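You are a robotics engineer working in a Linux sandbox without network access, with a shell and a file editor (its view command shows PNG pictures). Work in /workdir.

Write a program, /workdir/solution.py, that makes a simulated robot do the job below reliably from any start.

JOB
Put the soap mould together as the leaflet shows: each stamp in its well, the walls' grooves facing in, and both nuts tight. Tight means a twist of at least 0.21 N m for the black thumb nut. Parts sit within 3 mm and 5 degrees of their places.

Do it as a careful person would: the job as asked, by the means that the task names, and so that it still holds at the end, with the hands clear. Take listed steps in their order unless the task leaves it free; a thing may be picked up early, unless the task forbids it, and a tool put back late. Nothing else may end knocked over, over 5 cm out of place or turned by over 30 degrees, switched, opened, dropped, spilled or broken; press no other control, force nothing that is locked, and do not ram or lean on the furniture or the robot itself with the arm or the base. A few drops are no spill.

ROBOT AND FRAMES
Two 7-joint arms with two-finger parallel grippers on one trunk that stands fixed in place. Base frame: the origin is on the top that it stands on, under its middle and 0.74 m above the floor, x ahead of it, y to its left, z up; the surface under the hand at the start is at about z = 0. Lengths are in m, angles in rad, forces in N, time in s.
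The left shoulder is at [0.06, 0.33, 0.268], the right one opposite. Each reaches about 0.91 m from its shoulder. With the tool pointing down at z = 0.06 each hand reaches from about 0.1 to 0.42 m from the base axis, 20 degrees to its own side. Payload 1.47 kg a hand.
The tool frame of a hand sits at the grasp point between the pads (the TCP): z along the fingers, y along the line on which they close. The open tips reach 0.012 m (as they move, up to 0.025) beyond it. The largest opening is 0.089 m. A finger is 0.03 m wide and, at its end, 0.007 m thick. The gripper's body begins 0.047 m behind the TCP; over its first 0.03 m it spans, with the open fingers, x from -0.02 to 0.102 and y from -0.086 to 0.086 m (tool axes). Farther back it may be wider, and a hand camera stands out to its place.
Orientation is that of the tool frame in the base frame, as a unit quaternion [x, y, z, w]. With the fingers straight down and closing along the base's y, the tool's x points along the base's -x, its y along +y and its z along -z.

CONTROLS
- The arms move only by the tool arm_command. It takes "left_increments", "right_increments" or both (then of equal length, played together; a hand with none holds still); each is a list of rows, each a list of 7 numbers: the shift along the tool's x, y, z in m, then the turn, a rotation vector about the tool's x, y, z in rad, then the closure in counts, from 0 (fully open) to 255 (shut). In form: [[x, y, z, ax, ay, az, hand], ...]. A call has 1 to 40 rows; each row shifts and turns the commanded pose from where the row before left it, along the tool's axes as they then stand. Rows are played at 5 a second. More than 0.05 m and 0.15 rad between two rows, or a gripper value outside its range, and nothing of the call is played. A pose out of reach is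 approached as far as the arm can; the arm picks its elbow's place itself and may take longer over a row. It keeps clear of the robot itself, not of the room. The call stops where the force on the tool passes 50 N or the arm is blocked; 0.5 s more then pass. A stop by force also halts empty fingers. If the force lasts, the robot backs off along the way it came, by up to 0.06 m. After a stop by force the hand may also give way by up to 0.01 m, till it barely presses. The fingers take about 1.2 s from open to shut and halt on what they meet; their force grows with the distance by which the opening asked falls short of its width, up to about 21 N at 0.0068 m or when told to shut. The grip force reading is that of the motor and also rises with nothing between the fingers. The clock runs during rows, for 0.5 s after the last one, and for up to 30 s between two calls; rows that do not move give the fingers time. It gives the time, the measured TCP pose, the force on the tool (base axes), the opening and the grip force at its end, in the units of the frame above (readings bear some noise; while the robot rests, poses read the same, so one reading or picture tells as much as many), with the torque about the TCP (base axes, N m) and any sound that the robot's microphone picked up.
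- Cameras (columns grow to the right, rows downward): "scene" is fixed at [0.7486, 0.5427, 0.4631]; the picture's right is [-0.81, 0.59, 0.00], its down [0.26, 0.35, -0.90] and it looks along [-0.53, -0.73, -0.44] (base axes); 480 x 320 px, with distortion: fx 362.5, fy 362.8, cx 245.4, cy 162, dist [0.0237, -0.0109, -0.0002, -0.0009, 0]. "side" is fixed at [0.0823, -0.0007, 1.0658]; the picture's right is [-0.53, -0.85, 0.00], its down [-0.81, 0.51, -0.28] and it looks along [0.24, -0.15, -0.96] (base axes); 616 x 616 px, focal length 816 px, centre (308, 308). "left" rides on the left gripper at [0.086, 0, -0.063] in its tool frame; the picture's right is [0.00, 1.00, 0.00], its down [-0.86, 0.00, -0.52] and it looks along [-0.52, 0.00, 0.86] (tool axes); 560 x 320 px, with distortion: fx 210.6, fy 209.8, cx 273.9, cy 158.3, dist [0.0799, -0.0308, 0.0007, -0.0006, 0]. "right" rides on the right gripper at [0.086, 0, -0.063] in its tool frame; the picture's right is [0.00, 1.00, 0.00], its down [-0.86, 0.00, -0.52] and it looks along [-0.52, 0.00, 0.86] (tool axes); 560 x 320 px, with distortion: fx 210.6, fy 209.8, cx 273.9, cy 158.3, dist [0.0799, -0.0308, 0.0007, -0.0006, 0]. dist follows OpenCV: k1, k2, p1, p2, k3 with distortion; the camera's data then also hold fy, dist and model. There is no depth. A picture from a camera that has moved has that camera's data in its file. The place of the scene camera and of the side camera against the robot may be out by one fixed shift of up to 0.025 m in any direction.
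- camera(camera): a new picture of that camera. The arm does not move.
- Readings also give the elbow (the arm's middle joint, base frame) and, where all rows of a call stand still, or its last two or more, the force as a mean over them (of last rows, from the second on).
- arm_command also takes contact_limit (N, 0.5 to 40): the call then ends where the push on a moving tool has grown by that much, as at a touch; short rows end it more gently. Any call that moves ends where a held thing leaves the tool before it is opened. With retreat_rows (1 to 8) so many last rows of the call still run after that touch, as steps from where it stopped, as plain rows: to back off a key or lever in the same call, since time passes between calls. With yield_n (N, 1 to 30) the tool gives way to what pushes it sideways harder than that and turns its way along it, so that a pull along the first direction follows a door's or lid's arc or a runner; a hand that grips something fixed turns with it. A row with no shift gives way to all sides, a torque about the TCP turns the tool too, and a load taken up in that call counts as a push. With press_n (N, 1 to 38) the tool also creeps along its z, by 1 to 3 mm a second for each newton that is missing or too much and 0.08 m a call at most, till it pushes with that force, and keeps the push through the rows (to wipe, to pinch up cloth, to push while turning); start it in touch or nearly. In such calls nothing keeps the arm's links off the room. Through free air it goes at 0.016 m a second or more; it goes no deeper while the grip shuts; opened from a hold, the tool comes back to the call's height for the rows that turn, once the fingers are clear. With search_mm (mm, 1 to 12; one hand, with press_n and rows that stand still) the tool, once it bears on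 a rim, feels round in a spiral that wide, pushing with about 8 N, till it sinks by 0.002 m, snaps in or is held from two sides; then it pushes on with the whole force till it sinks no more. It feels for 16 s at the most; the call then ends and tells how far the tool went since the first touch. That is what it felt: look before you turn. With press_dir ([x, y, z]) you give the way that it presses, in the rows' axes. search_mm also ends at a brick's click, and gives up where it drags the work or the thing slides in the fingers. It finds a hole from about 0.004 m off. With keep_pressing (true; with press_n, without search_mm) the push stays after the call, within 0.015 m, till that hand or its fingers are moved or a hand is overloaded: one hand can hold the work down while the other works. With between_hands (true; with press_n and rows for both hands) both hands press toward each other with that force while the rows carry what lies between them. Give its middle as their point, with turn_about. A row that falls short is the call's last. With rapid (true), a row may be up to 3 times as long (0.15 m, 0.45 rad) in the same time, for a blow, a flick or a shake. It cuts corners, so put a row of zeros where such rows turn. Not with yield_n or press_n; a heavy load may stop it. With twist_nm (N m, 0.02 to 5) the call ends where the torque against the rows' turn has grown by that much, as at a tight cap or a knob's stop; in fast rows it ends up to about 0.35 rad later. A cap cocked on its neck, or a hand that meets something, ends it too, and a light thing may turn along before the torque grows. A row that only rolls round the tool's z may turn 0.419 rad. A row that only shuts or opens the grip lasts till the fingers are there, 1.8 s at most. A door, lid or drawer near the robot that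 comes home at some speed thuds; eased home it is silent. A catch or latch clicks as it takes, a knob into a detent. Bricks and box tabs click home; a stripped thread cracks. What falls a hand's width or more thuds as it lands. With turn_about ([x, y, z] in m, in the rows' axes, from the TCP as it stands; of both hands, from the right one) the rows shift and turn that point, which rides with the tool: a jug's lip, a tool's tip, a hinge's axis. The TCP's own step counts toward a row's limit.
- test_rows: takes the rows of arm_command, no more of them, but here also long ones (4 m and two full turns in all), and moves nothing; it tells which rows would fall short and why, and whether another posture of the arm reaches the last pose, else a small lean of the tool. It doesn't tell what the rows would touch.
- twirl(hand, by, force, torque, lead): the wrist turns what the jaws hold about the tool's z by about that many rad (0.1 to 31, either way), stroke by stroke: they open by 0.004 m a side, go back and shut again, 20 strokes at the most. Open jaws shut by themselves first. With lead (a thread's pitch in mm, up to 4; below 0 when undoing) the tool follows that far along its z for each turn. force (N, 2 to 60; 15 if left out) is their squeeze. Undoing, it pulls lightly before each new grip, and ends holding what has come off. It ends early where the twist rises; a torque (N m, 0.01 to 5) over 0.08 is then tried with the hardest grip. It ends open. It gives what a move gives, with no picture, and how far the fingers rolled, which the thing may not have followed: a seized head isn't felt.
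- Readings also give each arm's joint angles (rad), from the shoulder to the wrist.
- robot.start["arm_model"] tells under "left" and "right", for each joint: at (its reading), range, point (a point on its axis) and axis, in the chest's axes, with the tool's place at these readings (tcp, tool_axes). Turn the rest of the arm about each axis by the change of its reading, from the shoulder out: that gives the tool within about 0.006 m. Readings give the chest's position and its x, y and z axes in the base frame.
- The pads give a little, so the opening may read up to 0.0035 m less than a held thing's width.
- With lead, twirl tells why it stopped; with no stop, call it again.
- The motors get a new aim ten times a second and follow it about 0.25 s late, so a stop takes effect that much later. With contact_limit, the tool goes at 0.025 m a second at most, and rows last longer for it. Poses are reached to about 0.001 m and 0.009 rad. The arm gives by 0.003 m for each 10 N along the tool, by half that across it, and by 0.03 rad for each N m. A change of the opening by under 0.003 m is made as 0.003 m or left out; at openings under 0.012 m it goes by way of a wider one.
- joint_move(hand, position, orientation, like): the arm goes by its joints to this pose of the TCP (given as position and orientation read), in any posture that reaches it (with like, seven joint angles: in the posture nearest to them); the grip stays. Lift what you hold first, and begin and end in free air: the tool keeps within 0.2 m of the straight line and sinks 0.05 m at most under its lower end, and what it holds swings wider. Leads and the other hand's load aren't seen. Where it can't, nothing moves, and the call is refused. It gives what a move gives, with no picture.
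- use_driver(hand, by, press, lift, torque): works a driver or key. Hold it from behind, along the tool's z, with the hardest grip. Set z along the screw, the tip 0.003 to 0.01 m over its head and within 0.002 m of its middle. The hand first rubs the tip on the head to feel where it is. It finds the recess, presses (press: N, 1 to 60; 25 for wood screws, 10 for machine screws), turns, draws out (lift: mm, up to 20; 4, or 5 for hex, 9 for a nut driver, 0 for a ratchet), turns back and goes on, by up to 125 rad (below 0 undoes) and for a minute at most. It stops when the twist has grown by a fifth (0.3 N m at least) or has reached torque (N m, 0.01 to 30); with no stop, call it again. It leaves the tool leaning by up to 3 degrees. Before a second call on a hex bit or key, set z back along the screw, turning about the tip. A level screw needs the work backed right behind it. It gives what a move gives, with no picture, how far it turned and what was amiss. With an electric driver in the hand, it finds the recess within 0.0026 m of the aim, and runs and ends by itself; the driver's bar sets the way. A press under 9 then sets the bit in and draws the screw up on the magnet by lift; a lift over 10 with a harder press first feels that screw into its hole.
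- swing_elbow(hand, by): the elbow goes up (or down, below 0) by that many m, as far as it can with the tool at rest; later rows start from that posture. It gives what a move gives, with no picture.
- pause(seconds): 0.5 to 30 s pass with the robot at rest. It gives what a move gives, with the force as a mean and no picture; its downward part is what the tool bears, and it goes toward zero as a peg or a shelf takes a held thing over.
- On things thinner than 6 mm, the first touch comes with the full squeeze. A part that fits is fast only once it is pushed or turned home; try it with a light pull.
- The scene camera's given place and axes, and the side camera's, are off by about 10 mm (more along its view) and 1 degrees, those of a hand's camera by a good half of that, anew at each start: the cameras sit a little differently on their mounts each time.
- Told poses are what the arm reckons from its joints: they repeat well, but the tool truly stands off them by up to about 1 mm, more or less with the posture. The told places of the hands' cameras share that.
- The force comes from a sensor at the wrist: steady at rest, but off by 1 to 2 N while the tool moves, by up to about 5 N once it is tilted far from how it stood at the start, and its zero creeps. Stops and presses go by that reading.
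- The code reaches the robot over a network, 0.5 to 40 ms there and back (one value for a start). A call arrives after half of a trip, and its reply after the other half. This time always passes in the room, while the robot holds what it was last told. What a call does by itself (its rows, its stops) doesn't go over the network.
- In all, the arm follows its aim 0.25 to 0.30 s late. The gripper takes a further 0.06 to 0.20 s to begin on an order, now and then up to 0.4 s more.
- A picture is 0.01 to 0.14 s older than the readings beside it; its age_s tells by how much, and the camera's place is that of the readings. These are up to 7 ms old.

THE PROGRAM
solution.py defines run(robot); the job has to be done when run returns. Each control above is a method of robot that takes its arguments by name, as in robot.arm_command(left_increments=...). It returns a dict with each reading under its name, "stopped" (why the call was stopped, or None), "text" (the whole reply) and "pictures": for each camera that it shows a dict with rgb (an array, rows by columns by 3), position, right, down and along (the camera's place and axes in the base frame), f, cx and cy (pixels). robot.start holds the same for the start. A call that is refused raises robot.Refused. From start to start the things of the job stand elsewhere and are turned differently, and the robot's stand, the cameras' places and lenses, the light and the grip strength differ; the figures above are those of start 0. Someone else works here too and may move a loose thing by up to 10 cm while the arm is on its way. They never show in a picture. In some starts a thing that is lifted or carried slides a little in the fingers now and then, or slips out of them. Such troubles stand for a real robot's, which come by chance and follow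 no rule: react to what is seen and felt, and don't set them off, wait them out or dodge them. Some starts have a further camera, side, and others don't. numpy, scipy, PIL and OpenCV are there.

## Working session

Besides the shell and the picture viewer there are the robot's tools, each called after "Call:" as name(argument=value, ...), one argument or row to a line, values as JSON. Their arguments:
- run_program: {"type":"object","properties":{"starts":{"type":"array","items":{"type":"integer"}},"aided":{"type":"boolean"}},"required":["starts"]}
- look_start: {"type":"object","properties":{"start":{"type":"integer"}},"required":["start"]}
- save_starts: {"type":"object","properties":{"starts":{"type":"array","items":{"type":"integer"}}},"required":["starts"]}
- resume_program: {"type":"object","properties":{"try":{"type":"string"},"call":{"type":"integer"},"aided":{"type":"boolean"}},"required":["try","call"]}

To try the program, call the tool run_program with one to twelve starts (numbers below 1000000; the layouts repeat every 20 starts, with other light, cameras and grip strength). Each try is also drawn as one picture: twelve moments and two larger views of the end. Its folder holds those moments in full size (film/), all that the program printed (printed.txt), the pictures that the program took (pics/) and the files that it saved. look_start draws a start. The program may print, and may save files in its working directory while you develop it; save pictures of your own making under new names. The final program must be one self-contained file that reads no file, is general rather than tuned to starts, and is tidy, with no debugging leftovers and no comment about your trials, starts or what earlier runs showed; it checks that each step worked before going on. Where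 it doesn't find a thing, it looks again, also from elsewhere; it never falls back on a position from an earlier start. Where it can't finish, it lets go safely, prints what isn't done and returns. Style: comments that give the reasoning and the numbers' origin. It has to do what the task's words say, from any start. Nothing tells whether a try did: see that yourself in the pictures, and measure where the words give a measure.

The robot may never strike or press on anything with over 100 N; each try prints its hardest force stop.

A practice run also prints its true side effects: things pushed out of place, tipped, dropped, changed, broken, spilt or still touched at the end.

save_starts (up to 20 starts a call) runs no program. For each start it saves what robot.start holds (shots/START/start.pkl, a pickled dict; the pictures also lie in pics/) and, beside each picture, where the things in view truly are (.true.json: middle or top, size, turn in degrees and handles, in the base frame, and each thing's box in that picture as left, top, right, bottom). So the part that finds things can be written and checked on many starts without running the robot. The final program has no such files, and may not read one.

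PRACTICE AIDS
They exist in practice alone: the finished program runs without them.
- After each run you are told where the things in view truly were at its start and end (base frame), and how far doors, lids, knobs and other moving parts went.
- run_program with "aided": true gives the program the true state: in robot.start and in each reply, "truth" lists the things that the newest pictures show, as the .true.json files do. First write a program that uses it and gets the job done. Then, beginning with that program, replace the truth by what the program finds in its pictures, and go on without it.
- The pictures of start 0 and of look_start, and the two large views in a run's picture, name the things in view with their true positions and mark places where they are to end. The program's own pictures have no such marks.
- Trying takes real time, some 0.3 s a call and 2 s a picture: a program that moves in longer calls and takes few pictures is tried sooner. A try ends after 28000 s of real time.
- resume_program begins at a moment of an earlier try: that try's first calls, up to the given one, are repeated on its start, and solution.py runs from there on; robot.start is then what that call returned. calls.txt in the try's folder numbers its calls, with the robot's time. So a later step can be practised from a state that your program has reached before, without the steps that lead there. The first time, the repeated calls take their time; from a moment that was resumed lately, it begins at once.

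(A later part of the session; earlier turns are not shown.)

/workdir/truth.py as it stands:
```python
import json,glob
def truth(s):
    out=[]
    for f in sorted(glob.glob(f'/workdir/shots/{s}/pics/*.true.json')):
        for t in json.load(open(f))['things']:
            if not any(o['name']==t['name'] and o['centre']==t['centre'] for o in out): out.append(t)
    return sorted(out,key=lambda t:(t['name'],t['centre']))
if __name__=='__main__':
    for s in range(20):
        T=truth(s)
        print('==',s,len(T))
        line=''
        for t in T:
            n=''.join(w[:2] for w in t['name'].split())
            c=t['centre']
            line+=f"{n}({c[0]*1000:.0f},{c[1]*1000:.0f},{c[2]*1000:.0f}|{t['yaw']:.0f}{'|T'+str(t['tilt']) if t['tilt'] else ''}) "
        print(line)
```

```bash
cd /workdir && sed -n 1,340p src/60_job.py
```

```text
# --------------------------------------------------------------------------------------
# Keeping track of the table
# --------------------------------------------------------------------------------------

class Bench:
    """What stands where, and how the hands get about and look at it."""

    def __init__(self, robot):
        self.hands = [Hand(robot, "left"), Hand(robot, "right")]
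        self.bases = {}         # the base's pose as each hand has it; the arms disagree by up to 2 mm
        self.loose = []         # things that are yet to be fitted
        self.seated = []        # things in the mould, in the base's frame
        self.lost = {}          # for a kind, the place where one of its parts went missing
        self.overview = []      # the latest pictures of the whole table
        self.boards, self.bin = [], []
        self.parked = set()
        # Until the leaflet is found, the hands keep off the far side of the table.
        self.leaflet = [Box.between([540, 800], [-500, 500], [0, 280])]
        self.columns = [Box(shift(*hand.shoulder[:2], 0.16) @ turn(EZ, yaw), [0.058, 0.058, 0.16])
                        for hand in self.hands for yaw in (0, np.pi / 4)]

    def tall_things(self):
        """What is in the way even at a safe height. The work is laid out to both sides of the leaflet;
        farther out than 0.6 m from that, and than the hands' own starting room, there may be furniture."""
        middle = self.leaflet[0].pose[1, 3]
        bounds = [Box(shift(0.3, side * (max(0.555, side * middle + 0.6) + 0.5), 0.3), [0.6, 0.5, 0.6])
                  for side in (-1, 1)]
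        return self.leaflet + self.columns + bounds

    def fitted(self, hand):
        return moved([box for thing in self.seated for box in thing.boxes()], self.bases[hand])

    def mould(self, hand, wells=False):
        """The base and what is in it. With 'wells' the slab ends at their floors, so that stamps fit in."""
        return moved(BASE.boxes[:-1] if wells else BASE.boxes, self.bases[hand]) + self.fitted(hand)

    def clutter(self, but=None):
        return [box for thing in self.loose if thing is not but for box in thing.boxes()]

    def solids(self, hand, but=None):
        return self.boards + self.bin + self.mould(hand) + self.clutter(but)

    def missing(self, kind):
        return len(kind.seats) - sum(thing.kind is kind for thing in self.loose + self.seated)

    def lose(self, thing):
        self.loose.remove(thing)
        self.lost[thing.kind] = thing.place

    def nearer_hand(self, point):
        return min(self.hands, key=lambda hand: hand.radius(point))

    def park(self, hand, obstacles=()):
        if hand not in self.parked:
            hand.travel(pointing_down([0.27, 0.44 * hand.side, 0.36], 0), self.tall_things() + list(obstacles))
            self.parked.add(hand)

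    def go(self, hand, pose, like=None):
        """Takes a hand to a pose, with the other one out of the way."""
        for other in self.hands:
            if other is not hand:
                self.park(other)
        self.parked.discard(hand)
        hand.travel(pose, self.tall_things(), like)

    def viewpoints(self, hand, point, yaw, lean, distance, aside):
        """Poses that show a point and that the hand can take, the nearest to the wished way first."""
        obstacles = self.tall_things()
        changes = itertools.product((0, -25, 25, -50, 50), (0, -10, 10, -20, 20, 30), (0, 50), (0, 40, 80), (0, 40))
        for swing, tip, farther, ahead, inwards in sorted(changes, key=lambda change: np.abs(change) @ [2, 2, 1, 1, 1]):
            pose = hand.over(shift(ahead * MM, -hand.side * inwards * MM)
                             @ looking(point, yaw + swing * DEG, lean + tip * DEG, distance + farther * MM) @ shift(y=aside))
            right, down, along = apply(inv(pose @ CAMERA_IN_TOOL), point)
            if (abs(right) < 0.6 * along and -0.45 * along < down < 0.25 * along    # lower down are the fingers
                    and clearance(moved(hand.boxes(), pose), obstacles) > 0.015 and hand.posture(pose) is not None):
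                yield pose

    def view(self, hand, point, yaw, lean, distance, aside=0.0):
        """A picture of a point, as a list of one or none."""
        if hand.closure and not hand.load:
            hand.rise()
            hand.open_to(WIDE)
        for pose in itertools.islice(self.viewpoints(hand, point, yaw, lean, distance, aside), 5):
            try:
                self.go(hand, pose)
            except Blocked as mishap:
                print(f"Looking from elsewhere: {mishap}.")
                dev("no view", mishap)  # dev
            else:
                hand.move(pose, settle=1)
                return [hand.look()]
        return []

    def inspect(self, hand, point, distance=0.22):
        """Two pictures of a place from different sides, which together tell its depth."""
        first = self.view(hand, point, hand.bearing(point) + hand.side * 28 * DEG, 10 * DEG, distance)
        yaw = yaw_of(first[0].tool) if first else hand.bearing(point)
        return first + self.view(hand, point, yaw - hand.side * 56 * DEG, 10 * DEG, distance)

    def circle(self, hand, point):
        """Pictures of a place from all round."""
        return [view for yaw in (120, 40, -40, -120)
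                for view in self.view(hand, point, hand.bearing(point) + hand.side * yaw * DEG, 8 * DEG, 0.24)]

    def survey(self, hands, vary=0):
        """Pictures of each hand's half of the table; 'vary' gives other viewpoints."""
        stations = ((0.42, 0.42, 0, 31), (0.24, 0.42, 0, 10), (0.30, 0.34, 90, 15), (0.44, 0.22, 0, 31),
                    (0.24, 0.20, 0, 10), (0.30, 0.18, -90, 15), (0.36, 0.0, 0, 25))
        return [view for hand in hands for x, y, yaw, lean in stations
                for view in self.view(hand, np.array([x - 0.03 * vary, hand.side * (y - 0.04 * vary), 0]),
                                      hand.side * (yaw - 35 * vary) * DEG, lean * DEG, 0.31 - 0.03 * vary)]

    def get_bearings(self):
        """Finds the base, calibrates both cameras on it, and finds the leaflet and the parts."""
        for hand in sorted(self.hands, key=lambda hand: -abs(hand.pose[1, 3])):
            self.park(hand)
        for vary in range(3):
            self.overview = self.survey(self.hands, vary)
            base = find_base(self.overview)
            dev("rough base", base.pose, base.support)  # dev
            if base and base.support > PLAUSIBLE:
                self.bases = {}
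                self.overview += [view for hand in self.hands[::-1] for view in self.calibrate(hand, base.pose)]
                if len(self.bases) == 2:
                    break
        else:
            raise Impasse("the base was not found")
        leaflet = find_leaflet(self.overview)
        if leaflet is not None:
            self.leaflet = moved(LEAFLET.boxes, leaflet)
        dev("leaflet", leaflet)  # dev
        self.read_overview()

    def read_overview(self, thorough=False):
        self.boards = find_fixture(self.overview, RACK, FELT) + find_fixture(self.overview, TRAY, FELT)
        self.bin = find_fixture(self.overview, BIN, BIN_TOP) or self.bin
        self.take_stock(Search(self.overview, thorough=thorough), KINDS, DOUBTFUL)

    def calibrate(self, hand, base):
        """Views from all round tell the camera's offset from the base's place; two of them are off
        to the side, which shows how the camera is turned."""
        stations = ((-120, 0, 0), (-50, 20, 0.04), (10, 0, 0), (60, 20, -0.04), (100, 0, 0))
        views = [view for yaw, lean, aside in stations for view in
                 self.view(hand, np.r_[base[:2, 3], BASE_TOP], hand.side * yaw * DEG, lean * DEG, 0.23, aside)]
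        hand.mount = np.eye(4)
        found = calibrate(hand, views, base) if len(views) > 2 else None
        dev("calibration", found and found.support)  # dev
        if found and found.support > SURE:
            # Both ends of the base are alike; its x shall point to the robot's right.
            self.bases[hand] = levelled(found.pose, BASE_TOP) @ turn(EZ, np.pi * (base[1, 0] > 0))
            dev("base", hand.name, self.bases[hand], found.support, "mount", hand.mount)  # dev
        return views

    def sight_base(self, views):
        """The base's pose in pictures. If it is not where it was, it is looked for and None is given."""
        hand, known = views[0].hand, self.bases[views[0].hand]
        screens = self.fitted(hand) + [box for view in views for box in moved(hand.held(), view.tool)]
        # The base's bevel gives a second edge close by, so short searches from several starts are safer than a long one.
        fits = [fit(views, BASE, known @ shift(x * MM, y * MM), [2 * MM, 2 * MM, 0.1 * MM, 0.02 * DEG, 0.02 * DEG, 0.5 * DEG],
                    (2.5, 2, 1.5), screens) for x in (0, -2.5, 2.5) for y in (0, -2.5, 2.5)]
        found = max(fits, key=lambda found: found.support + 0.04 * (found is fits[0]))
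        dev("  base", inv(known) @ found.pose, found.support, found.count, fits[0].support)  # dev
        if found.support > 0.5:
            if distance(known, found.pose, 0.15) > 1.5 * MM:
                self.shift_base(hand, found.pose)
            return levelled(found.pose, BASE_TOP)
        for vary in range(3):
            views = self.survey([hand], vary - 1) if vary else views + self.inspect(hand, known[:3, 3], 0.3)
            rough = find_base(views)
            found = rough and fit(views, BASE, levelled(rough.pose, BASE_TOP), LEVEL)
            dev("  base anew", found and found.pose, found and found.support)  # dev
            if found and found.support > PLAUSIBLE:
                self.shift_base(hand, found.pose @ turn(EZ, np.pi * (found.pose[:3, 0] @ known[:3, 0] < 0)))
                return None
        raise Mishap("the base is not to be seen")

    def shift_base(self, hand, pose):
        change = levelled(pose, BASE_TOP) @ inv(self.bases[hand])
        self.bases = {other: change @ base for other, base in self.bases.items()}

    def take_stock(self, search, kinds, least=PLAUSIBLE):
        """Adds what is missing of these kinds to the loose things."""
        feet = [box.grown(-0.01) for box in self.columns]
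        for kind in filter(self.missing, kinds) if search.views else ():
            others = self.mould(search.views[0].hand, wells=True) + self.leaflet + self.bin + feet + self.clutter()
            found = [thing for thing in search.find(kind, self.missing(kind), others) if thing.quality > least]
            dev("found", kind.name, self.missing(kind), *[x for thing in found for x in (thing.pose, thing.quality)])  # dev
            self.loose += found

    def refresh(self, views, point):
        """Checks the things around a point against new pictures, and looks for those that are gone."""
        gone = []
        for thing in self.loose[:]:
            if np.linalg.norm((thing.place - point)[:2]) < 0.09 + thing.kind.length / 2:
                seen = examine(views, thing.kind, thing.pose, [3 * MM] * 3 + [4 * DEG] * 3,
                               self.mould(views[0].hand, wells=True) + self.clutter(thing), (4, 3, 2, 1.5))
                if seen.quality < SURE: dev("  refresh", thing.kind.name, seen.pose, seen.quality, seen.count)  # dev
                if seen.quality > PLAUSIBLE:
                    thing.pose, thing.quality = seen.pose, seen.quality
                elif seen.count > 15 or np.allclose(thing.place, point):
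                    self.lose(thing)
                    gone.append(thing.kind)
        if gone:
            self.take_stock(Search(views, around(point, gone)), [kind for kind in KINDS if kind in gone])

    def recover(self, kind):
        """Looks from all round at where a part went missing, and then at the mould; gives the last pictures."""
        place, middle, views = self.lost.pop(kind), self.bases[self.hands[0]][:3, 3], []
        for point in (place * [1, 1, 0] + 0.02 * EZ, middle):
            if self.missing(kind):
                views = self.circle(self.nearer_hand(point), point)
                self.take_stock(Search(views, around(point, [kind]), thorough=True), [kind])
        return views

    def measure(self, thing, views, afresh=False):
        """Fits a thing closely. A pose in which it lies square on something is the likelier one."""
        kind, hand, reaches = thing.kind, views[0].hand, (4, 3, 2, 1.5, 1.5)
        others = self.mould(hand, wells=True) + self.clutter(thing)
        free = examine(views, kind, thing.pose, [3 * MM] * 3 + [5 * DEG] * 3, others, reaches)
        if afresh and kind.round:
            free = max(free, Search(views).tumbled(kind, free.place, others), key=lambda seen: seen.quality)
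        if kind.round:
            free.pose = disc_pose(free.place, free.pose[:3, 2])
        under = moved(free.boxes(), shift(z=-0.01))
        floors = {0} | {round(box.top, 4) for box in self.solids(hand, thing) if clearance([box], under) < 0}

        def resting(pose, tilt):
            ways = np.r_[np.c_[pose[:2, :3] * 3 * MM, np.zeros((2, 3))], [np.r_[0, 0, 0, pose[2, :3] * 3 * DEG]]]
            lifts = [floor - Thing(kind, pose).underside for floor in floors]
            return [examine(views, kind, raised(pose, lift), [0.1 * MM] * 3 + [tilt] * 3, others, reaches, ways)
                    for lift in lifts if abs(lift) < 9 * MM]

        square = resting(squared(free.pose), 0.01 * DEG)
        # A disc is too small for its height to be judged well, but it has to rest on something.
        askew = kind.round and resting(free.pose, 3 * DEG) or [free]
        best = max(square + askew, key=lambda seen: seen.quality + 0.04 * (seen in square))
        dev("  measure", kind.name, free.pose, free.quality, "->", best.pose, best.quality)  # dev
        if kind.round:
            best.pose = disc_pose(best.place, best.pose[:3, 2]) @ turn(EX, np.pi * (thing.pose[2, 2] < -0.5))
        thing.pose, thing.quality = best.pose, best.quality

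    def tell_face(self, thing, views):
        """Turns a stamp's pose so that its z is on the side of the motif, as far as that can be seen."""
        if thing.kind in STAMPS:
            plain = relief(views, thing) < PLAIN and relief(self.circle(views[0].hand, thing.place), thing) < PLAIN
            thing.pose = disc_pose(thing.place, thing.pose[:3, 2]) @ turn(EX, np.pi * plain)

    def locate(self, kind):
        """A loose thing of a kind, freshly seen, with the pictures of it."""
        mould = self.mould(self.hands[0])
        for vary in range(4):
            if vary:
                self.overview = self.survey(self.hands, vary - 1)
                self.read_overview(thorough=vary == 3)
            for _ in range(3):
                earlier = self.recover(kind) if kind in self.lost else []
                things = [thing for thing in self.loose if thing.kind is kind]
                if not things:
                    break
                # What lies on the mould is in the way of the rest.
                thing = min(things, key=lambda thing: (clearance(thing.boxes(), mould) > 2 * MM, thing.failures, thing.place[0]))
                hand, point = self.nearer_hand(thing.place), thing.place.copy()
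                views = self.inspect(hand, point) + nearest_views([view for view in earlier if view.hand is hand], point)
                if not views:
                    self.lose(thing)
                    continue
                self.refresh(views, point)
                for thing in self.loose[:]:
                    if thing.kind is kind and np.linalg.norm(thing.place - point) < 0.02:
                        self.measure(thing, views, afresh=True)
                        if thing.quality > PLAUSIBLE:
                            self.tell_face(thing, views)
                            return thing, views
                        self.lose(thing)
        raise Impasse(f"a {kind.name} is nowhere to be seen")


# --------------------------------------------------------------------------------------
# The job
# --------------------------------------------------------------------------------------

ATTEMPTS = 8                # for each part, counting those that only turn it or put it within reach
TWIST, PITCH = 0.3, 1.25    # N m, well over the 0.21 asked for; mm, as an M8 thread has
CIRCLES = np.array([0.9, 1.4, 1.9, 2.4, 1.4]) * MM
STROKE = 1.6                # rad; strokes this short keep the camera and the elbow to one side


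class Job(Bench):
    def __init__(self, robot):
        super().__init__(robot)
        self.robot = robot
        self.barred = []        # tool poses that turned out to be blocked

    def free_seats(self, kind):
        return [seat for seat in kind.seats if not any(thing.pose is seat for thing in self.seated)]

    def source(self, thing, hand):
        # What a thing lies on is no obstacle, as the fingers stay above its underside anyway.
        obstacles = self.tall_things() + [box for box in self.solids(hand, thing) if box.top > thing.underside + 2 * MM]
        return Site(thing.kind, [thing.pose], obstacles, thing.underside + 0.7 * MM, np.array([9, 6, 3.5, 2]) * MM,
                    self.barred, steepest=(42 if thing.kind.round else 50) * DEG)

    def target(self, kind, hand, but=None):
        # A nut is let go on the tip of its stud; a stamp may drop the last millimetre into its well.
        poses = [raised(self.bases[hand] @ seat, kind.entry * (kind is NUT)) for seat in self.free_seats(kind)]
        poses = [pose for pose in poses if clearance(moved(kind.shape.boxes, pose), self.clutter(but)) > 0]
        if not poses:
            raise Mishap(f"something lies where the {kind.name} belongs")
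        obstacles = self.tall_things() + self.mould(hand, wells=True) + self.clutter(but)
        return Site(kind, poses, obstacles, BASE_TOP - 0.3 * MM, [4 * MM], self.barred, steepest=38 * DEG)

    def spare_sites(self, kind, hand, avoid):
        """Plain, free places on the table to put a part down, the roomiest first."""
        plan = Plan(self.overview, shift(z=4 * MM), (0.12, 0.52, -0.45, 0.45), 2 * MM)
        busy = np.float32(abs(plan.edges) > 0.3) + (plan.count < 2)
        room = cv2.distanceTransform(np.uint8(cv2.blur(busy, (5, 5)) < 0.25), cv2.DIST_L2, 3) * plan.pitch
        room[[0, -1]] = room[:, [0, -1]] = 0
        obstacles = self.tall_things() + self.solids(hand, avoid)
        for _, spot in plan.peaks(np.minimum(room, 0.06 + 0.01 * room), 0 * room, 0.022, 40, 0.02):
            place = spot[:3, 3] * [1, 1, 0]
            if not 0.27 < hand.radius(place) < 0.55 or avoid and np.linalg.norm(place - avoid.place) < 0.04:
                continue
            # A disc that is let go at up to 45 degrees falls flat; from 60 on it stays on its edge.
            tilts = {0: 0, 25: 3, 45: 6, 90: 25, 180: 0} if kind.round else dict.fromkeys((0, 90, 180, 270), 0)
            poses = [(turn(EZ, yaw * DEG) @ turn(EX, tilt * DEG), cost)
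                     for tilt, cost in tilts.items() for yaw in range(0, 360, 45)]
            poses = [(shift(*place + (FELT + kind.below_middle(pose)) * EZ) @ pose, cost) for pose, cost in poses]
            poses = [(pose, cost) for pose, cost in poses if clearance(moved(kind.shape.boxes, pose), obstacles) > 0.02]
            if poses:
                yield Site(kind, [pose for pose, _ in poses], obstacles, FELT + MM, [8 * MM], self.barred,
                           [cost for _, cost in poses])

    def hover(self, hold, tool):
        """Takes a hand above 'tool', which is about the hold's pose. A hold that it can't get to is barred."""
        try:
            self.go(hold.hand, hold.hand.over(tool), hold.joints)
        except Blocked:
            self.barred.append((hold.hand, hold.tool))
```

```bash
cd /workdir && sed -n 341,680p src/60_job.py
```

```text
            raise

    def pick(self, thing, hold, views):
        """Takes a thing with a planned hold, looking again twice on the way down."""
        hand, kind, grip, tool = hold.hand, thing.kind, hold.grip, hold.tool
        own = inv(thing.pose) @ tool
        views = [view for view in views if view.hand is hand]
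        hand.rise()
        hand.open_to(hold.opening)
        self.hover(hold, tool)
        if not hand.reaches(tool):
            self.barred.append((hand, tool))
            raise Mishap(f"the {kind.name} is out of reach this way")
        way = way_out(tool)
        clear = thing.place[2] + kind.below_middle(thing.pose) - lowest(moved(finger_boxes(grip.width), tool))
        for height in (0.055, 0.012):
            if not hand.move(shift(*(clear + height) * way) @ tool, settle=2):
                self.barred.append((hand, tool))
                raise Mishap(f"the way to the {kind.name} is blocked")
            views.append(hand.look())
            before = thing.pose
            last = examine(views[-1:], kind, before, [1.5 * MM] * 3 + [1 * DEG] * 3,
                           self.mould(hand, wells=True) + self.clutter(thing), (8, 5, 3, 2))
            dev("  last look", last.place - before[:3, 3], last.quality, last.count)  # dev
            if last.quality < DOUBTFUL or np.linalg.norm(last.place - before[:3, 3]) > 5 * MM:
                raise Mishap(f"the {kind.name} is no longer where it was")
            self.measure(thing, views)
            # A disc's pose says nothing about its turn, and a plate may prove to be the other way round.
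            tool = shift(*thing.place - before[:3, 3]) @ tool if kind.round else thing.pose @ own
            if distance(hold.tool, tool) > 6 * MM:
                raise Mishap(f"the {kind.name} lies otherwise than it seemed")
        hand.move(shift(*(clear + 4 * MM) * way) @ tool, pace=0.01)
        if not hand.move(tool, pace=0.004, settle=2, contact_limit=4):
            short = (hand.pose - tool)[:3, 3] @ way
            dev("  stopped short", short, hand.reply["stopped"])  # dev
            if short > 0.4 * clear:
                self.barred.append((hand, hold.tool))
                hand.move(shift(*0.03 * way) @ hand.aim)
                raise Mishap(f"the fingers did not get down beside the {kind.name}")
            hand.move(shift(*(short + MM) * way) @ tool, settle=1)
        elif clear < 5 * MM:
            # For a thin thing every millimetre counts, so the tips feel for what it lies on. They reach farther as they shut.
            hand.move(shift(*-4 * MM * way) @ tool, pace=MM, contact_limit=2)
            dev("  felt", hand.pose[:3, 3] - tool[:3, 3], hand.force)  # dev
            hand.move(raised(hand.pose, tip_reach(grip.width) - tip_reach(hold.opening)), settle=1)
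        self.close_on(hand, kind, grip, tool)
        self.loose.remove(thing)
        if not hand.move(raised(hand.aim, 0.03), pace=0.01, contact_limit=8):
            self.loose.append(thing)
            self.let_go(hand, hold.opening)
            raise Mishap(f"the {kind.name} is caught")
        hand.rise()

    def close_on(self, hand, kind, grip, tool):
        """Shuts the fingers on a part for which 'tool' is the grip's pose, and notes how it is held."""
        opening = hand.opening
        hand.open_to(0)
        dev("  shut", hand.opening, hand.force, hand.torque)  # dev
        if not max(grip.width - 3.5 * MM, grip.width / 2) < hand.opening < grip.width + 2 * MM:
            hand.open_to(opening)
            hand.move(hand.aim @ shift(z=-0.03), pace=0.01)
            raise Mishap(f"the fingers did not get the {kind.name}")
        # The pads centre and square the part; along them it is where the tool truly stood.
        off = six_of(inv(tool) @ hand.pose) * [1, 0, 1, 0, 1, 0]
        hand.load = Load(kind, grip, inv(grip.tool @ step(off)))

    def seat(self, hand):
        """Puts the load into a free seat and lets go of it there; gives that seat."""
        load, kind = hand.load, hand.load.kind
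        for attempt in range(4):
            hold = self.target(kind, hand).hold(hand, load.grip)
            if not hold:
                break
            local = inv(self.bases[hand]) @ hold.tool @ inv(load.grip.tool)
            views = self.inspect(hand, self.bases[hand][:3, 3], 0.26) if attempt else []
            self.hover(hold, self.bases[hand] @ local @ inv(load.pose))
            hand.move(hand.aim, settle=1)
            views.append(hand.look())
            load.follow(views[-1])
            base = self.sight_base(views)
            if base is not None and self.insert(hand, base @ local):
                self.let_go(hand, hold.opening)
                return min(kind.seats, key=lambda seat: np.linalg.norm((seat - local)[:3, 3]))
            hand.move(raised(hand.aim, 0.02), pace=0.005)
        raise Mishap(f"the {kind.name} did not go into its seat")

    def insert(self, hand, pose):
        """Feels the load down to a pose; tells whether it may be let go there.

        The guides leave 0.6 mm a side, less than the arm's steps, so where the part catches it is
        rubbed round in small circles. From about 3 N at its end, a plate swings in the fingers.
        """
        load, kind = hand.load, hand.load.kind
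        entry = 0 if kind is NUT else kind.entry
        hand.move(raised(pose, entry + 0.01) @ inv(load.pose), pace=0.02, settle=2)
        free = hand.force
        if load.follow(hand.look()):
            hand.move(raised(pose, entry + 0.01) @ inv(load.pose), settle=2)
        tool, level, blocked, rounds = pose @ inv(load.pose), np.inf, False, 0
        for _ in range(12):
            if not blocked:
                hand.move(raised(tool, -6 * MM), MM, contact_limit=1.5 if level == np.inf else 2)
                dev("  feed", hand.pose[:3, 3] - tool[:3, 3], hand.force - free, hand.torque, bool(hand.reply["stopped"]))  # dev
                height = (hand.pose - tool)[2, 3]
                # There is nothing for a nut to catch on; if it stops early, it has sunk in the fingers.
                if height < (8 if kind is NUT else 2.5) * MM:
                    return True
                rounds, level = rounds * (height > level - 3 * MM), height
            # Deep in its guides a part has little room, and it may be home already.
            if rounds >= (2 if level < 0.01 and not kind.round else len(CIRCLES)):
                break
            if (rounds % 2 or level < entry - 5 * MM) and not kind.round and load.follow(hand.look()):
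                break
            # Eight rows make a circle. The later rounds also turn the part to and fro by about the arm's step.
            middle, radius = raised(tool, level - 1.8 * MM), CIRCLES[rounds]
            hand.play([shift(radius * np.cos(k * np.pi / 4), radius * np.sin(k * np.pi / 4), max(0, 0.8 - k / 10) * MM)
                       @ turned_about(middle, pose[:3, 3], bool(rounds) * 0.4 * DEG * np.sin(k * np.pi / 8))
                       for k in range(1, 17)] + [middle] * 3)
            rounds += 1
            dev("  rubbed", radius, hand.pose[:3, 3] - tool[:3, 3], hand.force - free, hand.torque)  # dev
            # A side force that is more than friction comes from the guides and points to their middle.
            aside = (hand.force - free) * [1, 1, 0]
            if np.linalg.norm(aside) > 2:
                pose, tool, middle = (shift(*unit(aside) * min(np.linalg.norm(aside) / 4, 1.5) * MM) @ some
                                      for some in (pose, tool, middle))
                hand.move(middle, settle=2)
                dev("  aside", hand.pose[:3, 3] - tool[:3, 3], hand.force - free, hand.torque)  # dev
            blocked = (hand.force - free)[2] > 1.5
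        # Whether a part that got this far is caught, or has sunk in the fingers and is home, shows once it is let go.
        return level < 0.01

    def let_go(self, hand, opening):
        hand.open_to(opening)
        hand.move(shift(*0.03 * way_out(hand.aim)) @ hand.aim, pace=0.01)

    def put_down(self, hold):
        """Sets the load down by touch, on the table or on felt."""
        hand, load = hold.hand, hold.hand.load
        tool = hold.tool @ inv(hold.grip.tool) @ inv(load.pose)
        self.hover(hold, tool)
        hand.move(raised(tool, 0.012), pace=0.005, settle=2, contact_limit=2.5)
        hand.move(raised(tool, -FELT - 8 * MM), pace=1.5 * MM, contact_limit=2.5)
        self.loose.append(Thing(load.kind, hand.pose @ load.pose))
        self.let_go(hand, hold.opening)

    def unload(self, hand):
        """Frees a hand of a part that it could not fit."""
        for site in self.spare_sites(hand.load.kind, hand, None):
            hold = site.hold(hand, hand.load.grip)
            if hold:
                return self.put_down(hold)
        raise Impasse(f"there is no place to put the {hand.load.kind.name} down")

    def hand_over(self, take, leave, tool, pose):
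        """Passes the load to the other hand, whose 'tool' pose on the part is given."""
        giver, taker, kind = take.hand, leave.hand, take.hand.load.kind
        self.go(giver, pose @ inv(giver.load.pose))
        taker.open_to(leave.grip.width + 0.02)
        self.parked.discard(taker)
        part = giver.pose @ giver.load.pose
        taker.travel(part @ tool @ shift(z=-0.07), self.tall_things() + moved(giver.boxes(), giver.pose))
        views = []
        for back in (0.07, 0.035):
            taker.move(part @ tool @ shift(z=-back), settle=2)
            views.append(taker.look())
            seen = fit(views, kind.shape, part, [3 * MM] * 3 + [2 * DEG] * 3, (10, 7, 5, 3, 2, 1.5),
                       moved(gripper_boxes(giver.opening), giver.pose))
            dev("  offered", inv(giver.pose @ giver.load.pose) @ seen.pose, seen.support, seen.count)  # dev
            if seen.support > DOUBTFUL:
                part = seen.pose
        if not taker.move(part @ tool, pace=0.004, settle=2, contact_limit=4):
            dev("  taker stopped", taker.reply["text"])  # dev
            taker.move(taker.aim @ shift(z=-0.07))
            raise Mishap(f"the hands could not pass the {kind.name}")
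        self.close_on(taker, kind, leave.grip, part @ tool)
        giver.open_to(take.opening)
        giver.move(giver.aim @ shift(z=-0.07), pace=0.015)
        self.park(giver, moved(taker.boxes(), taker.pose))

    def stroke_starts(self, seat, left, opening):
        """The holds from which a hand can twirl a nut that is 'left' above its seat."""
        for hand, yaw in itertools.product(self.hands, np.arange(0, 360, 15) * DEG):
            # The tips go 11 mm down the nut's side, and so stay 6 mm above the bar.
            place = (self.bases[hand] @ seat)[:3, 3] + (left + NUT.height / 2 - 11 * MM + tip_reach(NUT.width)) * EZ
            tools = [pointing_down(place, yaw - part * STROKE) for part in (0, 0.5, 1)]
            room = min(clearance(moved(gripper_boxes(opening), tool), self.tall_things()) for tool in tools)
            postures = [hand.posture(tool) for tool in tools if room > 0.005 and not is_barred(self.barred, hand, tools[0])]
            if postures and all(joints is not None for joints in postures) and postures[0][6] < postures[2][6]:
                swivel = max(abs(joints[2]) for joints in postures)
                cost = abs(postures[1][6]) + 0.05 / room + 6 * swivel + (hand in self.parked)
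                yield Hold(hand, None, tools[0], opening, cost, postures[0])

    def tighten(self, seat, left):
        """Runs a nut down the thread that is left; gives the hand that did it and whether the twist was reached."""
        opening = NUT.width + 0.014
        hold = min(self.stroke_starts(seat, left, opening), key=lambda hold: hold.cost, default=None)
        if not hold:
            raise Impasse("no hand can turn a nut on its stud")
        hand, start = hold.hand, hold.tool
        hand.rise()
        hand.open_to(opening)
        self.hover(hold, start)
        if not hand.move(start, pace=0.005, settle=1, contact_limit=4):
            return hand, False
        # 8 mm of thread take 40 rad; half as much again allows for a late bite.
        rolled, tight = 0.0, False
        for _ in range(int(60 / STROKE)):
            hand.move(raised(start, -min(left, rolled * PITCH * MM / (2 * np.pi))))
            reply = hand.twirl(by=STROKE, lead=PITCH, torque=TWIST)
            rolled += reply.get("fingers rolled", 0)
            if reply["stopped"]:
                tight = "torque asked for" in reply["stopped"]
                break
        dev("  twirl", rolled, hand.pose[:3, 3] - start[:3, 3], hand.force, hand.joints, reply["stopped"])  # dev
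        self.let_go(hand, opening)
        return hand, tight

    def sits(self, thing, hand, seat, above=0.0):
        """Whether a thing was seen in a seat, or up to so far above it, within the 3 mm and 5 degrees allowed."""
        offs = [inv(self.bases[hand] @ seat) @ thing.pose @ alike for alike in thing.kind.alike]
        return thing.quality > DOUBTFUL and any(
            np.linalg.norm(off[:3, 3] - np.clip(off[2, 3], 0, above) * EZ) < 2.8 * MM
            and min(off[2, 2], 1 if thing.kind.round else off[0, 0]) > np.cos(4.5 * DEG) for off in offs)

    def check(self, hand, kind, seat):
        """Looks from three sides at a part that was let go in a seat; gives it as it is seen."""
        pose = self.bases[hand] @ seat
        hand.move(raised(hand.aim, 0.04), settle=2)
        views = [hand.look()] + self.inspect(hand, pose[:3, 3], 0.19)
        seen = examine(views, kind, pose, [3 * MM] * 3 + [4 * DEG] * 3, self.mould(hand, wells=True), (4, 3, 2, 1.5))
        dev("  check", kind.name, inv(pose) @ seen.pose, seen.quality, seen.count)  # dev
        if seen.quality > DOUBTFUL:
            self.tell_face(seen, views)
        return seen

    def fetch(self, thing, views):
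        """Takes a thing; gives the hand that holds it fit for its seat, or None if it was only moved."""
        kind, near = thing.kind, views[0].hand
        hands = sorted(self.hands, key=lambda hand: hand is not near)
        grips, source, target = grips_of(kind), self.source(thing, near), self.target(kind, near, thing)
        way = direct_way(hands[:1], grips, source, target) or direct_way(hands[1:], grips, source, target)
        if way:
            take, leave = way
            dev("direct", kind.name, take.hand.name, take.grip.tool, take.opening, take.cost, take.joints, leave.cost)  # dev
            self.pick(thing, take, views)
            return take.hand
        # A disc on its edge is laid flat first, which also shows which way up it is.
        way = thing.pose[2, 2] < (-0.7 if kind.round else 0.7) and handover_way(hands, grips, source, target)
        if way:
            take, leave, tool, pose = way
            dev("handover", kind.name, take.hand.name, take.grip.tool, tool, pose)  # dev
            self.pick(thing, take, views)
            self.hand_over(take, leave, tool, pose)
            return leave.hand
        for hand in hands:
            for site in itertools.islice(self.spare_sites(kind, hand, thing), 4):
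                way = direct_way([hand], grips, source, site)
                if way:
                    dev("spare", kind.name, way[0].grip.tool, way[0].tool, way[1].tool)  # dev
                    self.pick(thing, way[0], views)
                    self.put_down(way[1])
                    return None
        raise Mishap(f"there is no way to take the {kind.name} where it lies")

    def fit_part(self, kind):
        """One attempt at bringing a part of a kind into the mould."""
        for hand in self.hands:
            if hand.load:
                self.unload(hand)
        # Failing again and again, a thing may lie otherwise than it seemed.
        for thing in [thing for thing in self.loose if thing.kind is kind and thing.failures > 1]:
            self.lose(thing)
        thing, views = self.locate(kind)
        thing.failures += 1
        hand, left = views[0].hand, NUT.entry * (kind is NUT)
        # An earlier attempt may have left it in place after all, or part of the way down its thread.
        seat = next((seat for seat in self.free_seats(kind) if self.sits(thing, hand, seat, left)), None)
        if seat is None:
            hand = self.fetch(thing, views)
            if not hand:
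                return
            seat = self.seat(hand)
            # It counts as loose until it has been seen to sit right.
            thing.pose = raised(self.bases[hand] @ seat, left)
            self.loose.append(thing)
        else:
            left = np.clip(thing.place[2] - BASE_TOP - seat[2, 3], 0, left)
        hand, tight = self.tighten(seat, left) if kind is NUT else (hand, True)
        seen = self.check(hand, kind, seat)
        thing.pose = seen.pose
        if not (tight and self.sits(seen, hand, seat)):
            raise Mishap(f"the {kind.name} does not sit right" if tight else "the nut is not tight")
        self.loose.remove(thing)
        self.seated.append(Thing(kind, seat))

    def assemble(self):
        self.get_bearings()
        for kind in KINDS:
            for _ in range(ATTEMPTS * len(kind.seats)):
                try:
                    if self.free_seats(kind):
                        self.fit_part(kind)
                except (Mishap, self.robot.Refused) as mishap:
                    print(f"Trying again: {mishap}.")
                    dev("MISHAP", mishap, getattr(mishap, "pose", ""))  # dev
                    if isinstance(mishap, Slip):
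                        self.lost[kind] = mishap.pose[:3, 3]
            if self.free_seats(kind):
                raise Impasse(f"a {kind.name} could not be fitted")

    def withdraw(self):
        for hand in sorted(self.hands, key=lambda hand: not hand.load):
            try:
                if hand.load:
                    self.unload(hand)
                self.park(hand)
            except (Mishap, Impasse, self.robot.Refused) as trouble:
                print(f"The {hand.name} hand stays where it is: {trouble}.")


def run(robot):
    robot = recorder(robot)  # dev
    job = Job(robot)
    try:
        job.assemble()
    except (Mishap, Impasse, robot.Refused) as trouble:
        missing = [f"{len(job.free_seats(kind))} x {kind.name}" for kind in KINDS if job.free_seats(kind)]
        print(f"Giving up: {trouble}. Not fitted: {', '.join(missing)}.")
    else:
        print("The mould is together and both nuts are tight.")
    job.withdraw()
```

```bash
cd /workdir && cat mock.py dev.py sv.py ed.py
```

```text
# Kinematic mock of the robot with perfect vision: exercises the planner and the job's logic.
import main, pickle, sys, time
from main import *
from truth import truth
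import dev
np.set_printoptions(suppress=True,precision=2,linewidth=170)
class Body:
    def __init__(s,kind,pose): s.kind,s.pose,s.held,s.seat=kind,pose,{},None
def layout(n):
    T=truth(n); b=[t for t in T if 'base' in t['name']][0]
    B=shift(*b['centre'][:2],BASE_TOP)@turn(EZ,b['yaw']*DEG); B=B@turn(EZ,np.pi*(B[1,0]>0))
    ld=[t for t in T if 'long div' in t['name']][0]['centre']
    L=shift((0.51 if ld[0]>0.31 else 0.46)+0.074,round((ld[1]-0.3)/0.05)*0.05-0.005,0.134)@LEAFLET_SLOPE
    out=[]
    for t in T:
        k=NUT if 'nut' in t['name'] else next((k for k in KINDS if k.name==t['name']),None)
        if k:
            p=shift(*t['centre'])@turn(EZ,t['yaw']*DEG)
            if t['tilt']:
                if k.round: p=shift(*t['centre'])@turn(EZ,np.pi/2*(t['centre'][0]>0.49))@turn(EX,t['tilt']*DEG)
                else: p=p@turn(EX if t['tilt']>10 else EY,t['tilt']*DEG)
            elif k.round: p=shift(*t['centre'])
            out.append(Body(k,p))
    if sum(b.kind is NUT for b in out)<2:
        nut=[b for b in out if b.kind is NUT][0]; boxes=[x for b in out for x in moved(b.kind.shape.boxes,b.pose)]+moved(BASE.boxes,B)
        for a in range(0,360,30):
            p=shift(*nut.pose[:2,3]+0.06*np.array([np.cos(a*DEG),np.sin(a*DEG)]),0.0085)
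            if clearance(moved(NUT.shape.boxes,p),boxes)>0.015: break
        out.append(Body(NUT,p))
    return B,L,out
class Mock:
    class Refused(Exception): pass
    def __init__(s,n):
        s.start=pickle.load(open(f'/workdir/shots/{n}/start.pkl','rb')); s.B,s.L,s.bodies=layout(n); s.H={}
        x,y=s.L[0,3]-0.584,s.L[1,3]+0.105; s.fix={RACK:shift(0.34+x,0.195+y,FELT),TRAY:shift(0.35+x,-0.382+y,FELT),BIN:shift(0.31+x,0.42+y,BIN_TOP)}
        for name in ('left','right'):
            a=Arm(s.start,name); a.pose=shift(*s.start[name+'_position']); a.pose[:3,:3]=Rotation.from_quat(s.start[name+'_orientation']).as_matrix()
            a.q=np.array(s.start[name+'_joint angles']); a.open=0.0889; s.H[name]=a; a.name=name
        s.hook=None; s.notes=[]
    def reply(s,stopped=None,**kw):
        r=dict(stopped=stopped,text=str(stopped),t=0,pictures={},**kw)
        for n,a in s.H.items():
            r.update({n+'_position':a.pose[:3,3].tolist(),n+'_orientation':Rotation.from_matrix(a.pose[:3,:3]).as_quat().tolist(),n+'_joint angles':a.q.tolist(),n+'_opening':a.open,n+'_ft_force':[0,0,0],n+'_wrist_torque':[0,0,0]})
        return r
    def put(s,a,pose):
        a.pose=pose
        for b in s.bodies:
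            if a.name in b.held: b.pose=pose@b.held[a.name]
    def floor(s,b):
        loc=inv(s.B)@b.pose
        for seat in b.kind.seats:
            if np.linalg.norm((loc-seat)[:2,3])<0.003 and abs(loc[2,2])>0.99: return BASE_TOP+seat[2,3]+NUT.entry*(b.kind is NUT and not b.seat)
        return b.kind.below_middle(b.pose)+(BASE_TOP if (abs(loc[:2,3])<[.148,.076]).all() else 0)
    def grip(s,a,c):
        w=np.interp(-c,-np.array(COUNTS),OPENINGS) if False else np.interp(c,COUNTS[::-1],OPENINGS[::-1])
        for b in s.bodies:
            if a.name in b.held:
                if w>a.open+1e-3:
                    del b.held[a.name]
                    if not b.held: s.settle(b)
                else: return
        if c==255 and a.open>0:
            for b in s.bodies:
                tip=apply(a.pose,[0,0,0.018]); 
                if clearance([Box(shift(*tip),[0.005]*3)],moved(b.kind.shape.boxes,b.pose))<0:
                    y=abs((inv(b.pose)@a.pose)[:3,1]); a.open=b.kind.width if b.kind.round and y[2]<0.7 else b.kind.size[y.argmax()]
                    b.held[a.name]=inv(a.pose)@b.pose; return
        a.open=w
    def settle(s,b):
        if b.kind.round and abs(b.pose[2,2])>0.55: b.pose=shift(*b.pose[:3,3])@turn(EX,np.pi*(b.pose[2,2]<0))
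        b.pose=shift(z=s.floor(b)-b.pose[2,3])@b.pose
    def arm_command(s,contact_limit=None,**kw):
        (key,rows),=kw.items(); a=s.H[key.split('_')[0]]
        assert 1<=len(rows)<=40
        for r in rows:
            if np.linalg.norm(r[:3])>0.05 or np.linalg.norm(r[3:6])>0.15: raise AssertionError('row too long')
            new=a.pose@step(r[:6])
            for b in s.bodies:
                if a.name in b.held and contact_limit and new[2,3]<a.pose[2,3]-1e-5 and (new@b.held[a.name])[2,3]<s.floor(b)-1e-4:
                    return s.reply("touch; row's line")
            s.put(a,new); s.grip(a,r[6])
            q=a.solve(a.pose,a.q)
            if q is not None: a.q=q
            s.collide(a)
            if s.hook and s.hook(s,a): return s.reply('the held thing left the tool')
        return s.reply()
    def collide(s,a):
        mine=moved(gripper_boxes(a.open),a.pose)
        for b in s.bodies:
            if not b.held and np.linalg.norm((b.pose-a.pose)[:3,3])<0.3 and clearance(mine,moved(b.kind.shape.boxes,b.pose))<-0.002: s.note(f'{a.name} hits {b.kind.name}')
        for o in s.H.values():
            if o is not a and clearance(mine,moved(gripper_boxes(o.open),o.pose))<0: s.note('hands collide')
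    def note(s,t):
        if t not in s.notes: s.notes.append(t); dev.dev('NOTE',t)
    def test_rows(s,**kw): return {'text':'every row is in reach'}
    def joint_move(s,hand,position,orientation,like):
        a=s.H[hand]; p=shift(*position); p[:3,:3]=Rotation.from_quat(orientation).as_matrix(); s.put(a,p); a.q=np.array(like); s.collide(a); return s.reply()
    def twirl(s,hand,by,**kw):
        a=s.H[hand]; st=None
        for b in s.bodies:
            if b.kind is NUT and np.linalg.norm((b.pose-a.pose)[:3,3])<0.03:
                low=BASE_TOP+NUT.seats[0][2,3]; b.seat=True; b.pose=shift(z=-by*1.25e-3/2/np.pi)@b.pose
                if b.pose[2,3]<low: st='the twist at the wrist rose to the torque asked for'
        return s.reply(st,**{'fingers rolled':by})
    def camera(s,camera):
        c=s.H[camera].pose@CAMERA_IN_TOOL
        return {'pictures':{camera:dict(rgb=np.full((320,560,3),100,np.uint8),right=c[:3,0],down=c[:3,1],along=c[:3,2],f=210,cx=280,cy=160)}}
def patch(M):
    def fit(views,shape,start,spread,reaches=(5,),others=(),mount_of=None,motions=()):
        if not views: return Fit(start,0,0)
        if shape is BASE: cands=[M.B,M.B@turn(EZ,np.pi)]
        else: cands=[b.pose@al for b in M.bodies if b.kind.shape is shape for al in b.kind.alike if np.linalg.norm((b.pose-start)[:3,3])<0.02 ]
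        best=min(cands,key=lambda p:distance(p,start),default=None)
        if best is not None and shape is not BASE and len(shape.boxes)==3 and shape is not BAR.shape:
            n=best[:3,2]*np.sign(best[:3,2]@start[:3,2]); p=start.copy(); p[:3,3]=best[:3,3]
            p[:3,:3]=Rotation.align_vectors([n],[start[:3,2]])[0].as_matrix()@start[:3,:3]; best=p
        if best is None or distance(best,start)>0.012: return Fit(start,0.1,60)
        return Fit(best,0.8,60)
    main.find_fixture=lambda views,shape,h: moved(shape.boxes,M.fix[shape]); main.relief=lambda views,t: 0.05*(min(M.bodies,key=lambda b:np.linalg.norm(b.pose[:3,3]-t.place)).pose[2,2]>-0.5)
    main.fit=fit; main.colour_share=lambda views,kind,pose,others=(): float(any(b.kind is kind and np.linalg.norm((b.pose-pose)[:3,3])<0.01 for b in M.bodies))
    main.find_base=lambda views,others=(): Fit(M.B,0.8,200); main.calibrate=lambda h,v,b: Fit(M.B,0.8,200); main.find_leaflet=lambda v: M.L
    def find(self,kind,count,others):
        a=self.area
        return [Thing(kind,b.pose.copy(),0.8) for b in M.bodies if b.kind is kind and not b.held and a[0]<b.pose[0,3]<a[1] and a[2]<b.pose[1,3]<a[3]
                and clearance(moved(kind.shape.boxes,b.pose),others)>-0.003][:count]
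    Search.find=find
def play(n,prepare=None,verbose=False):
    M=Mock(n); patch(M)
    if prepare: prepare(M)
    lines=[]
    def log(*a):
        l=' '.join(dev.fmt(x) for x in a)
        if verbose or l.split()[0] in ('MISHAP','spare','handover','NOTE','no'): print('  ',r.n,l[:230])
    main.dev=dev.dev=log; r=dev.Recorder(M,write=False); t=time.time(); main.run(r)
    bad=[b.kind.name for b in M.bodies if min(np.linalg.norm((M.B@q-b.pose)[:3,3]) for q in b.kind.seats)>0.003 or b.kind in STAMPS and b.pose[2,2]<0]
    print(n,'calls',r.n,'bad',bad,round(time.time()-t),'s',flush=True)
if __name__=='__main__':
    for n in sys.argv[1:]: play(int(n))
import pickle, time, os, glob, numpy as np
LIMIT=1700; SECONDS=8400
class End(BaseException): pass
class Recorder:
    """Wraps the robot; logs every call. With a replay list, the first calls are answered from an earlier log."""
    def __init__(s,robot,replay=None,write=True):
        s.r=robot; s.replay=replay or []; s.Refused=robot.Refused; s.n=0; s.t0=time.time()
        s.start=s.replay[0][2] if s.replay else robot.start
        s.f=open('log.pkl' if write else os.devnull,'wb'); pickle.dump(('start',{},s.start),s.f)
    def __getattr__(s,name):
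        def call(**kw):
            s.n+=1
            if s.n>LIMIT or time.time()-s.t0>SECONDS: dev('GUARD'); raise SystemExit('guard')
            if s.n<len(s.replay):
                nm,k,r=s.replay[s.n]
                if nm!=name or set(k)!=set(kw): dev('REPLAY MISMATCH',nm,list(k),name,list(kw)); raise End()
                pickle.dump((nm,k,r),s.f)
                if 'refused' in r: raise s.Refused(r['refused'])
                return r
            try: r=getattr(s.r,name)(**kw)
            except s.Refused as e:
                pickle.dump((name,kw,{'refused':str(e)}),s.f); s.f.flush(); raise
            pickle.dump((name,kw,r),s.f); s.f.flush()
            if r.get('sound'): dev('SOUND',r['sound'])
            return r
        return call
class NoRobot:
    class Refused(Exception): pass
    def __getattr__(s,name): raise End()
def read(path,most=10**9):
    if not os.path.isdir(path): path=glob.glob(f'/workdir/runs/{path}*')[0]
    out=[]
    with open(path+'/log.pkl','rb') as f:
        while len(out)<=most:
            try: out.append(pickle.load(f))
            except Exception: break
    return out
_rec=None; _f=None; quiet=False
def recorder(robot):
    global _rec,_f
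    if isinstance(robot,Recorder): _rec=robot; return robot
    replay=None
    if robot.start['t']>1:
        run,n=open('/workdir/replay.txt').read().split(); replay=read(run,int(n))
    _rec=Recorder(robot,replay); _f=open('dev.txt','w'); return _rec
def offline(run,most=10**9): return recorder(Recorder(NoRobot(),read(run,most),write=False))
def fmt(a):
    if isinstance(a,np.ndarray) and a.shape==(4,4):
        R=a[:3,:3]; yaw=np.degrees(np.arctan2(R[1,0],R[0,0])); pitch=-np.degrees(np.arcsin(np.clip(R[2,0],-1,1))); roll=np.degrees(np.arctan2(R[2,1],R[2,2]))
        return '<%.1f %.1f %.1f|r%.1f p%.1f y%.1f>'%(*a[:3,3]*1000,roll,pitch,yaw)
    if isinstance(a,np.ndarray):
        if 0<abs(a).max()<0.045 and len(a)==3: return '['+' '.join('%.1f'%(x*1000) for x in a)+']m'
        return '['+' '.join('%.2f'%x for x in a)+']'
    if isinstance(a,(float,np.floating)): return '%.4f'%a if abs(a)<0.1 else '%.2f'%a
    return str(a)
def dev(*a):
    line=' '.join(fmt(x) for x in a)
    if _f: _f.write(f'{_rec.n} {line}\n'); _f.flush()
    elif not quiet: print(_rec.n if _rec else '',line)
# survey sets of run 020: python sv.py -> caches the first survey + calibration views
from rl import *
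import pickle,os
STARTS=[102,103,104,105,106,107,108,110,111,114,116,118]
def P(g):
    x=np.array(g,float); M=shift(*x[:3]*MM); M[:3,:3]=Rotation.from_euler('xyz',x[3:],degrees=True).as_matrix(); return M
pat=r'<(\S+) (\S+) (\S+)\|r(\S+) p(\S+) y(\S+)>'
def survey(run,upto=None,first=0):
    d=glob.glob(f'runs/{run}*')[0]; H={n:FH(n) for n in ('left','right')}; B={}; L=None
    for l in open(d+'/dev.txt'):
        m=re.match(r'\d+ base (\w+) '+pat+r' .* mount '+pat,l)
        if m: B[m.group(1)]=P(m.groups()[1:7]); H[m.group(1)].mount=P(m.groups()[7:])
        m=re.match(r'(\d+) leaflet '+pat,l)
        if m: L=P(m.groups()[1:]); n=int(m.group(1)); break
    log=dev.read(d,upto or n); V=[]
    for i,(name,kw,r) in enumerate(log):
        for k in H:
            if k+'_opening' in r: H[k].opening=r[k+'_opening']; H[k].pose=shift(*r[k+'_position'])
        if name=='camera' and i>=first:
            v=View(r['pictures'][kw['camera']],H[kw['camera']]); v.raw=r['pictures'][kw['camera']]['rgb']; v.call=i; V.append(v)
    return V,B,L
def mosaic(V,z,area=TABLE,pitch=1.5*MM):
    p=Plan(V,shift(z=z),area,pitch); x,y=np.meshgrid(*p.steps,indexing='ij'); grid=np.float32(apply(p.frame,np.stack([x,y,0*x],-1)))
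    ims=[]
    for v in V:
        im,seen=v.from_above(grid); im[~seen]=np.nan; ims.append(im)
    return p,np.nan_to_num(np.nanmedian(np.array(ims),0))
if __name__=='__main__':
    import warnings; warnings.simplefilter('ignore')
    out=[]
    for s in STARTS:
        V,B,L=survey(f'020_start{s}'); p,im=mosaic(V,0.008,pitch=2*MM); out.append(np.ascontiguousarray(255*(im[::-1,::-1]/255)**0.7)); cv2.putText(out[-1],str(s),(4,14),0,0.5,(255,0,0),1)
    save(out,2)
def sub(path, old, new):
    path='/workdir/src/'+path; s=open(path).read()
    assert s.count(old)==1, (path, old[:60], s.count(old))
    open(path,'w').write(s.replace(old,new))
def between(path, a, b, new):
    path='/workdir/src/'+path; s=open(path).read(); assert s.count(a)==1,(a,s.count(a)); i=s.index(a); j=s.index(b,i) if b else len(s)
    open(path,'w').write(s[:i]+new+s[j:])
```

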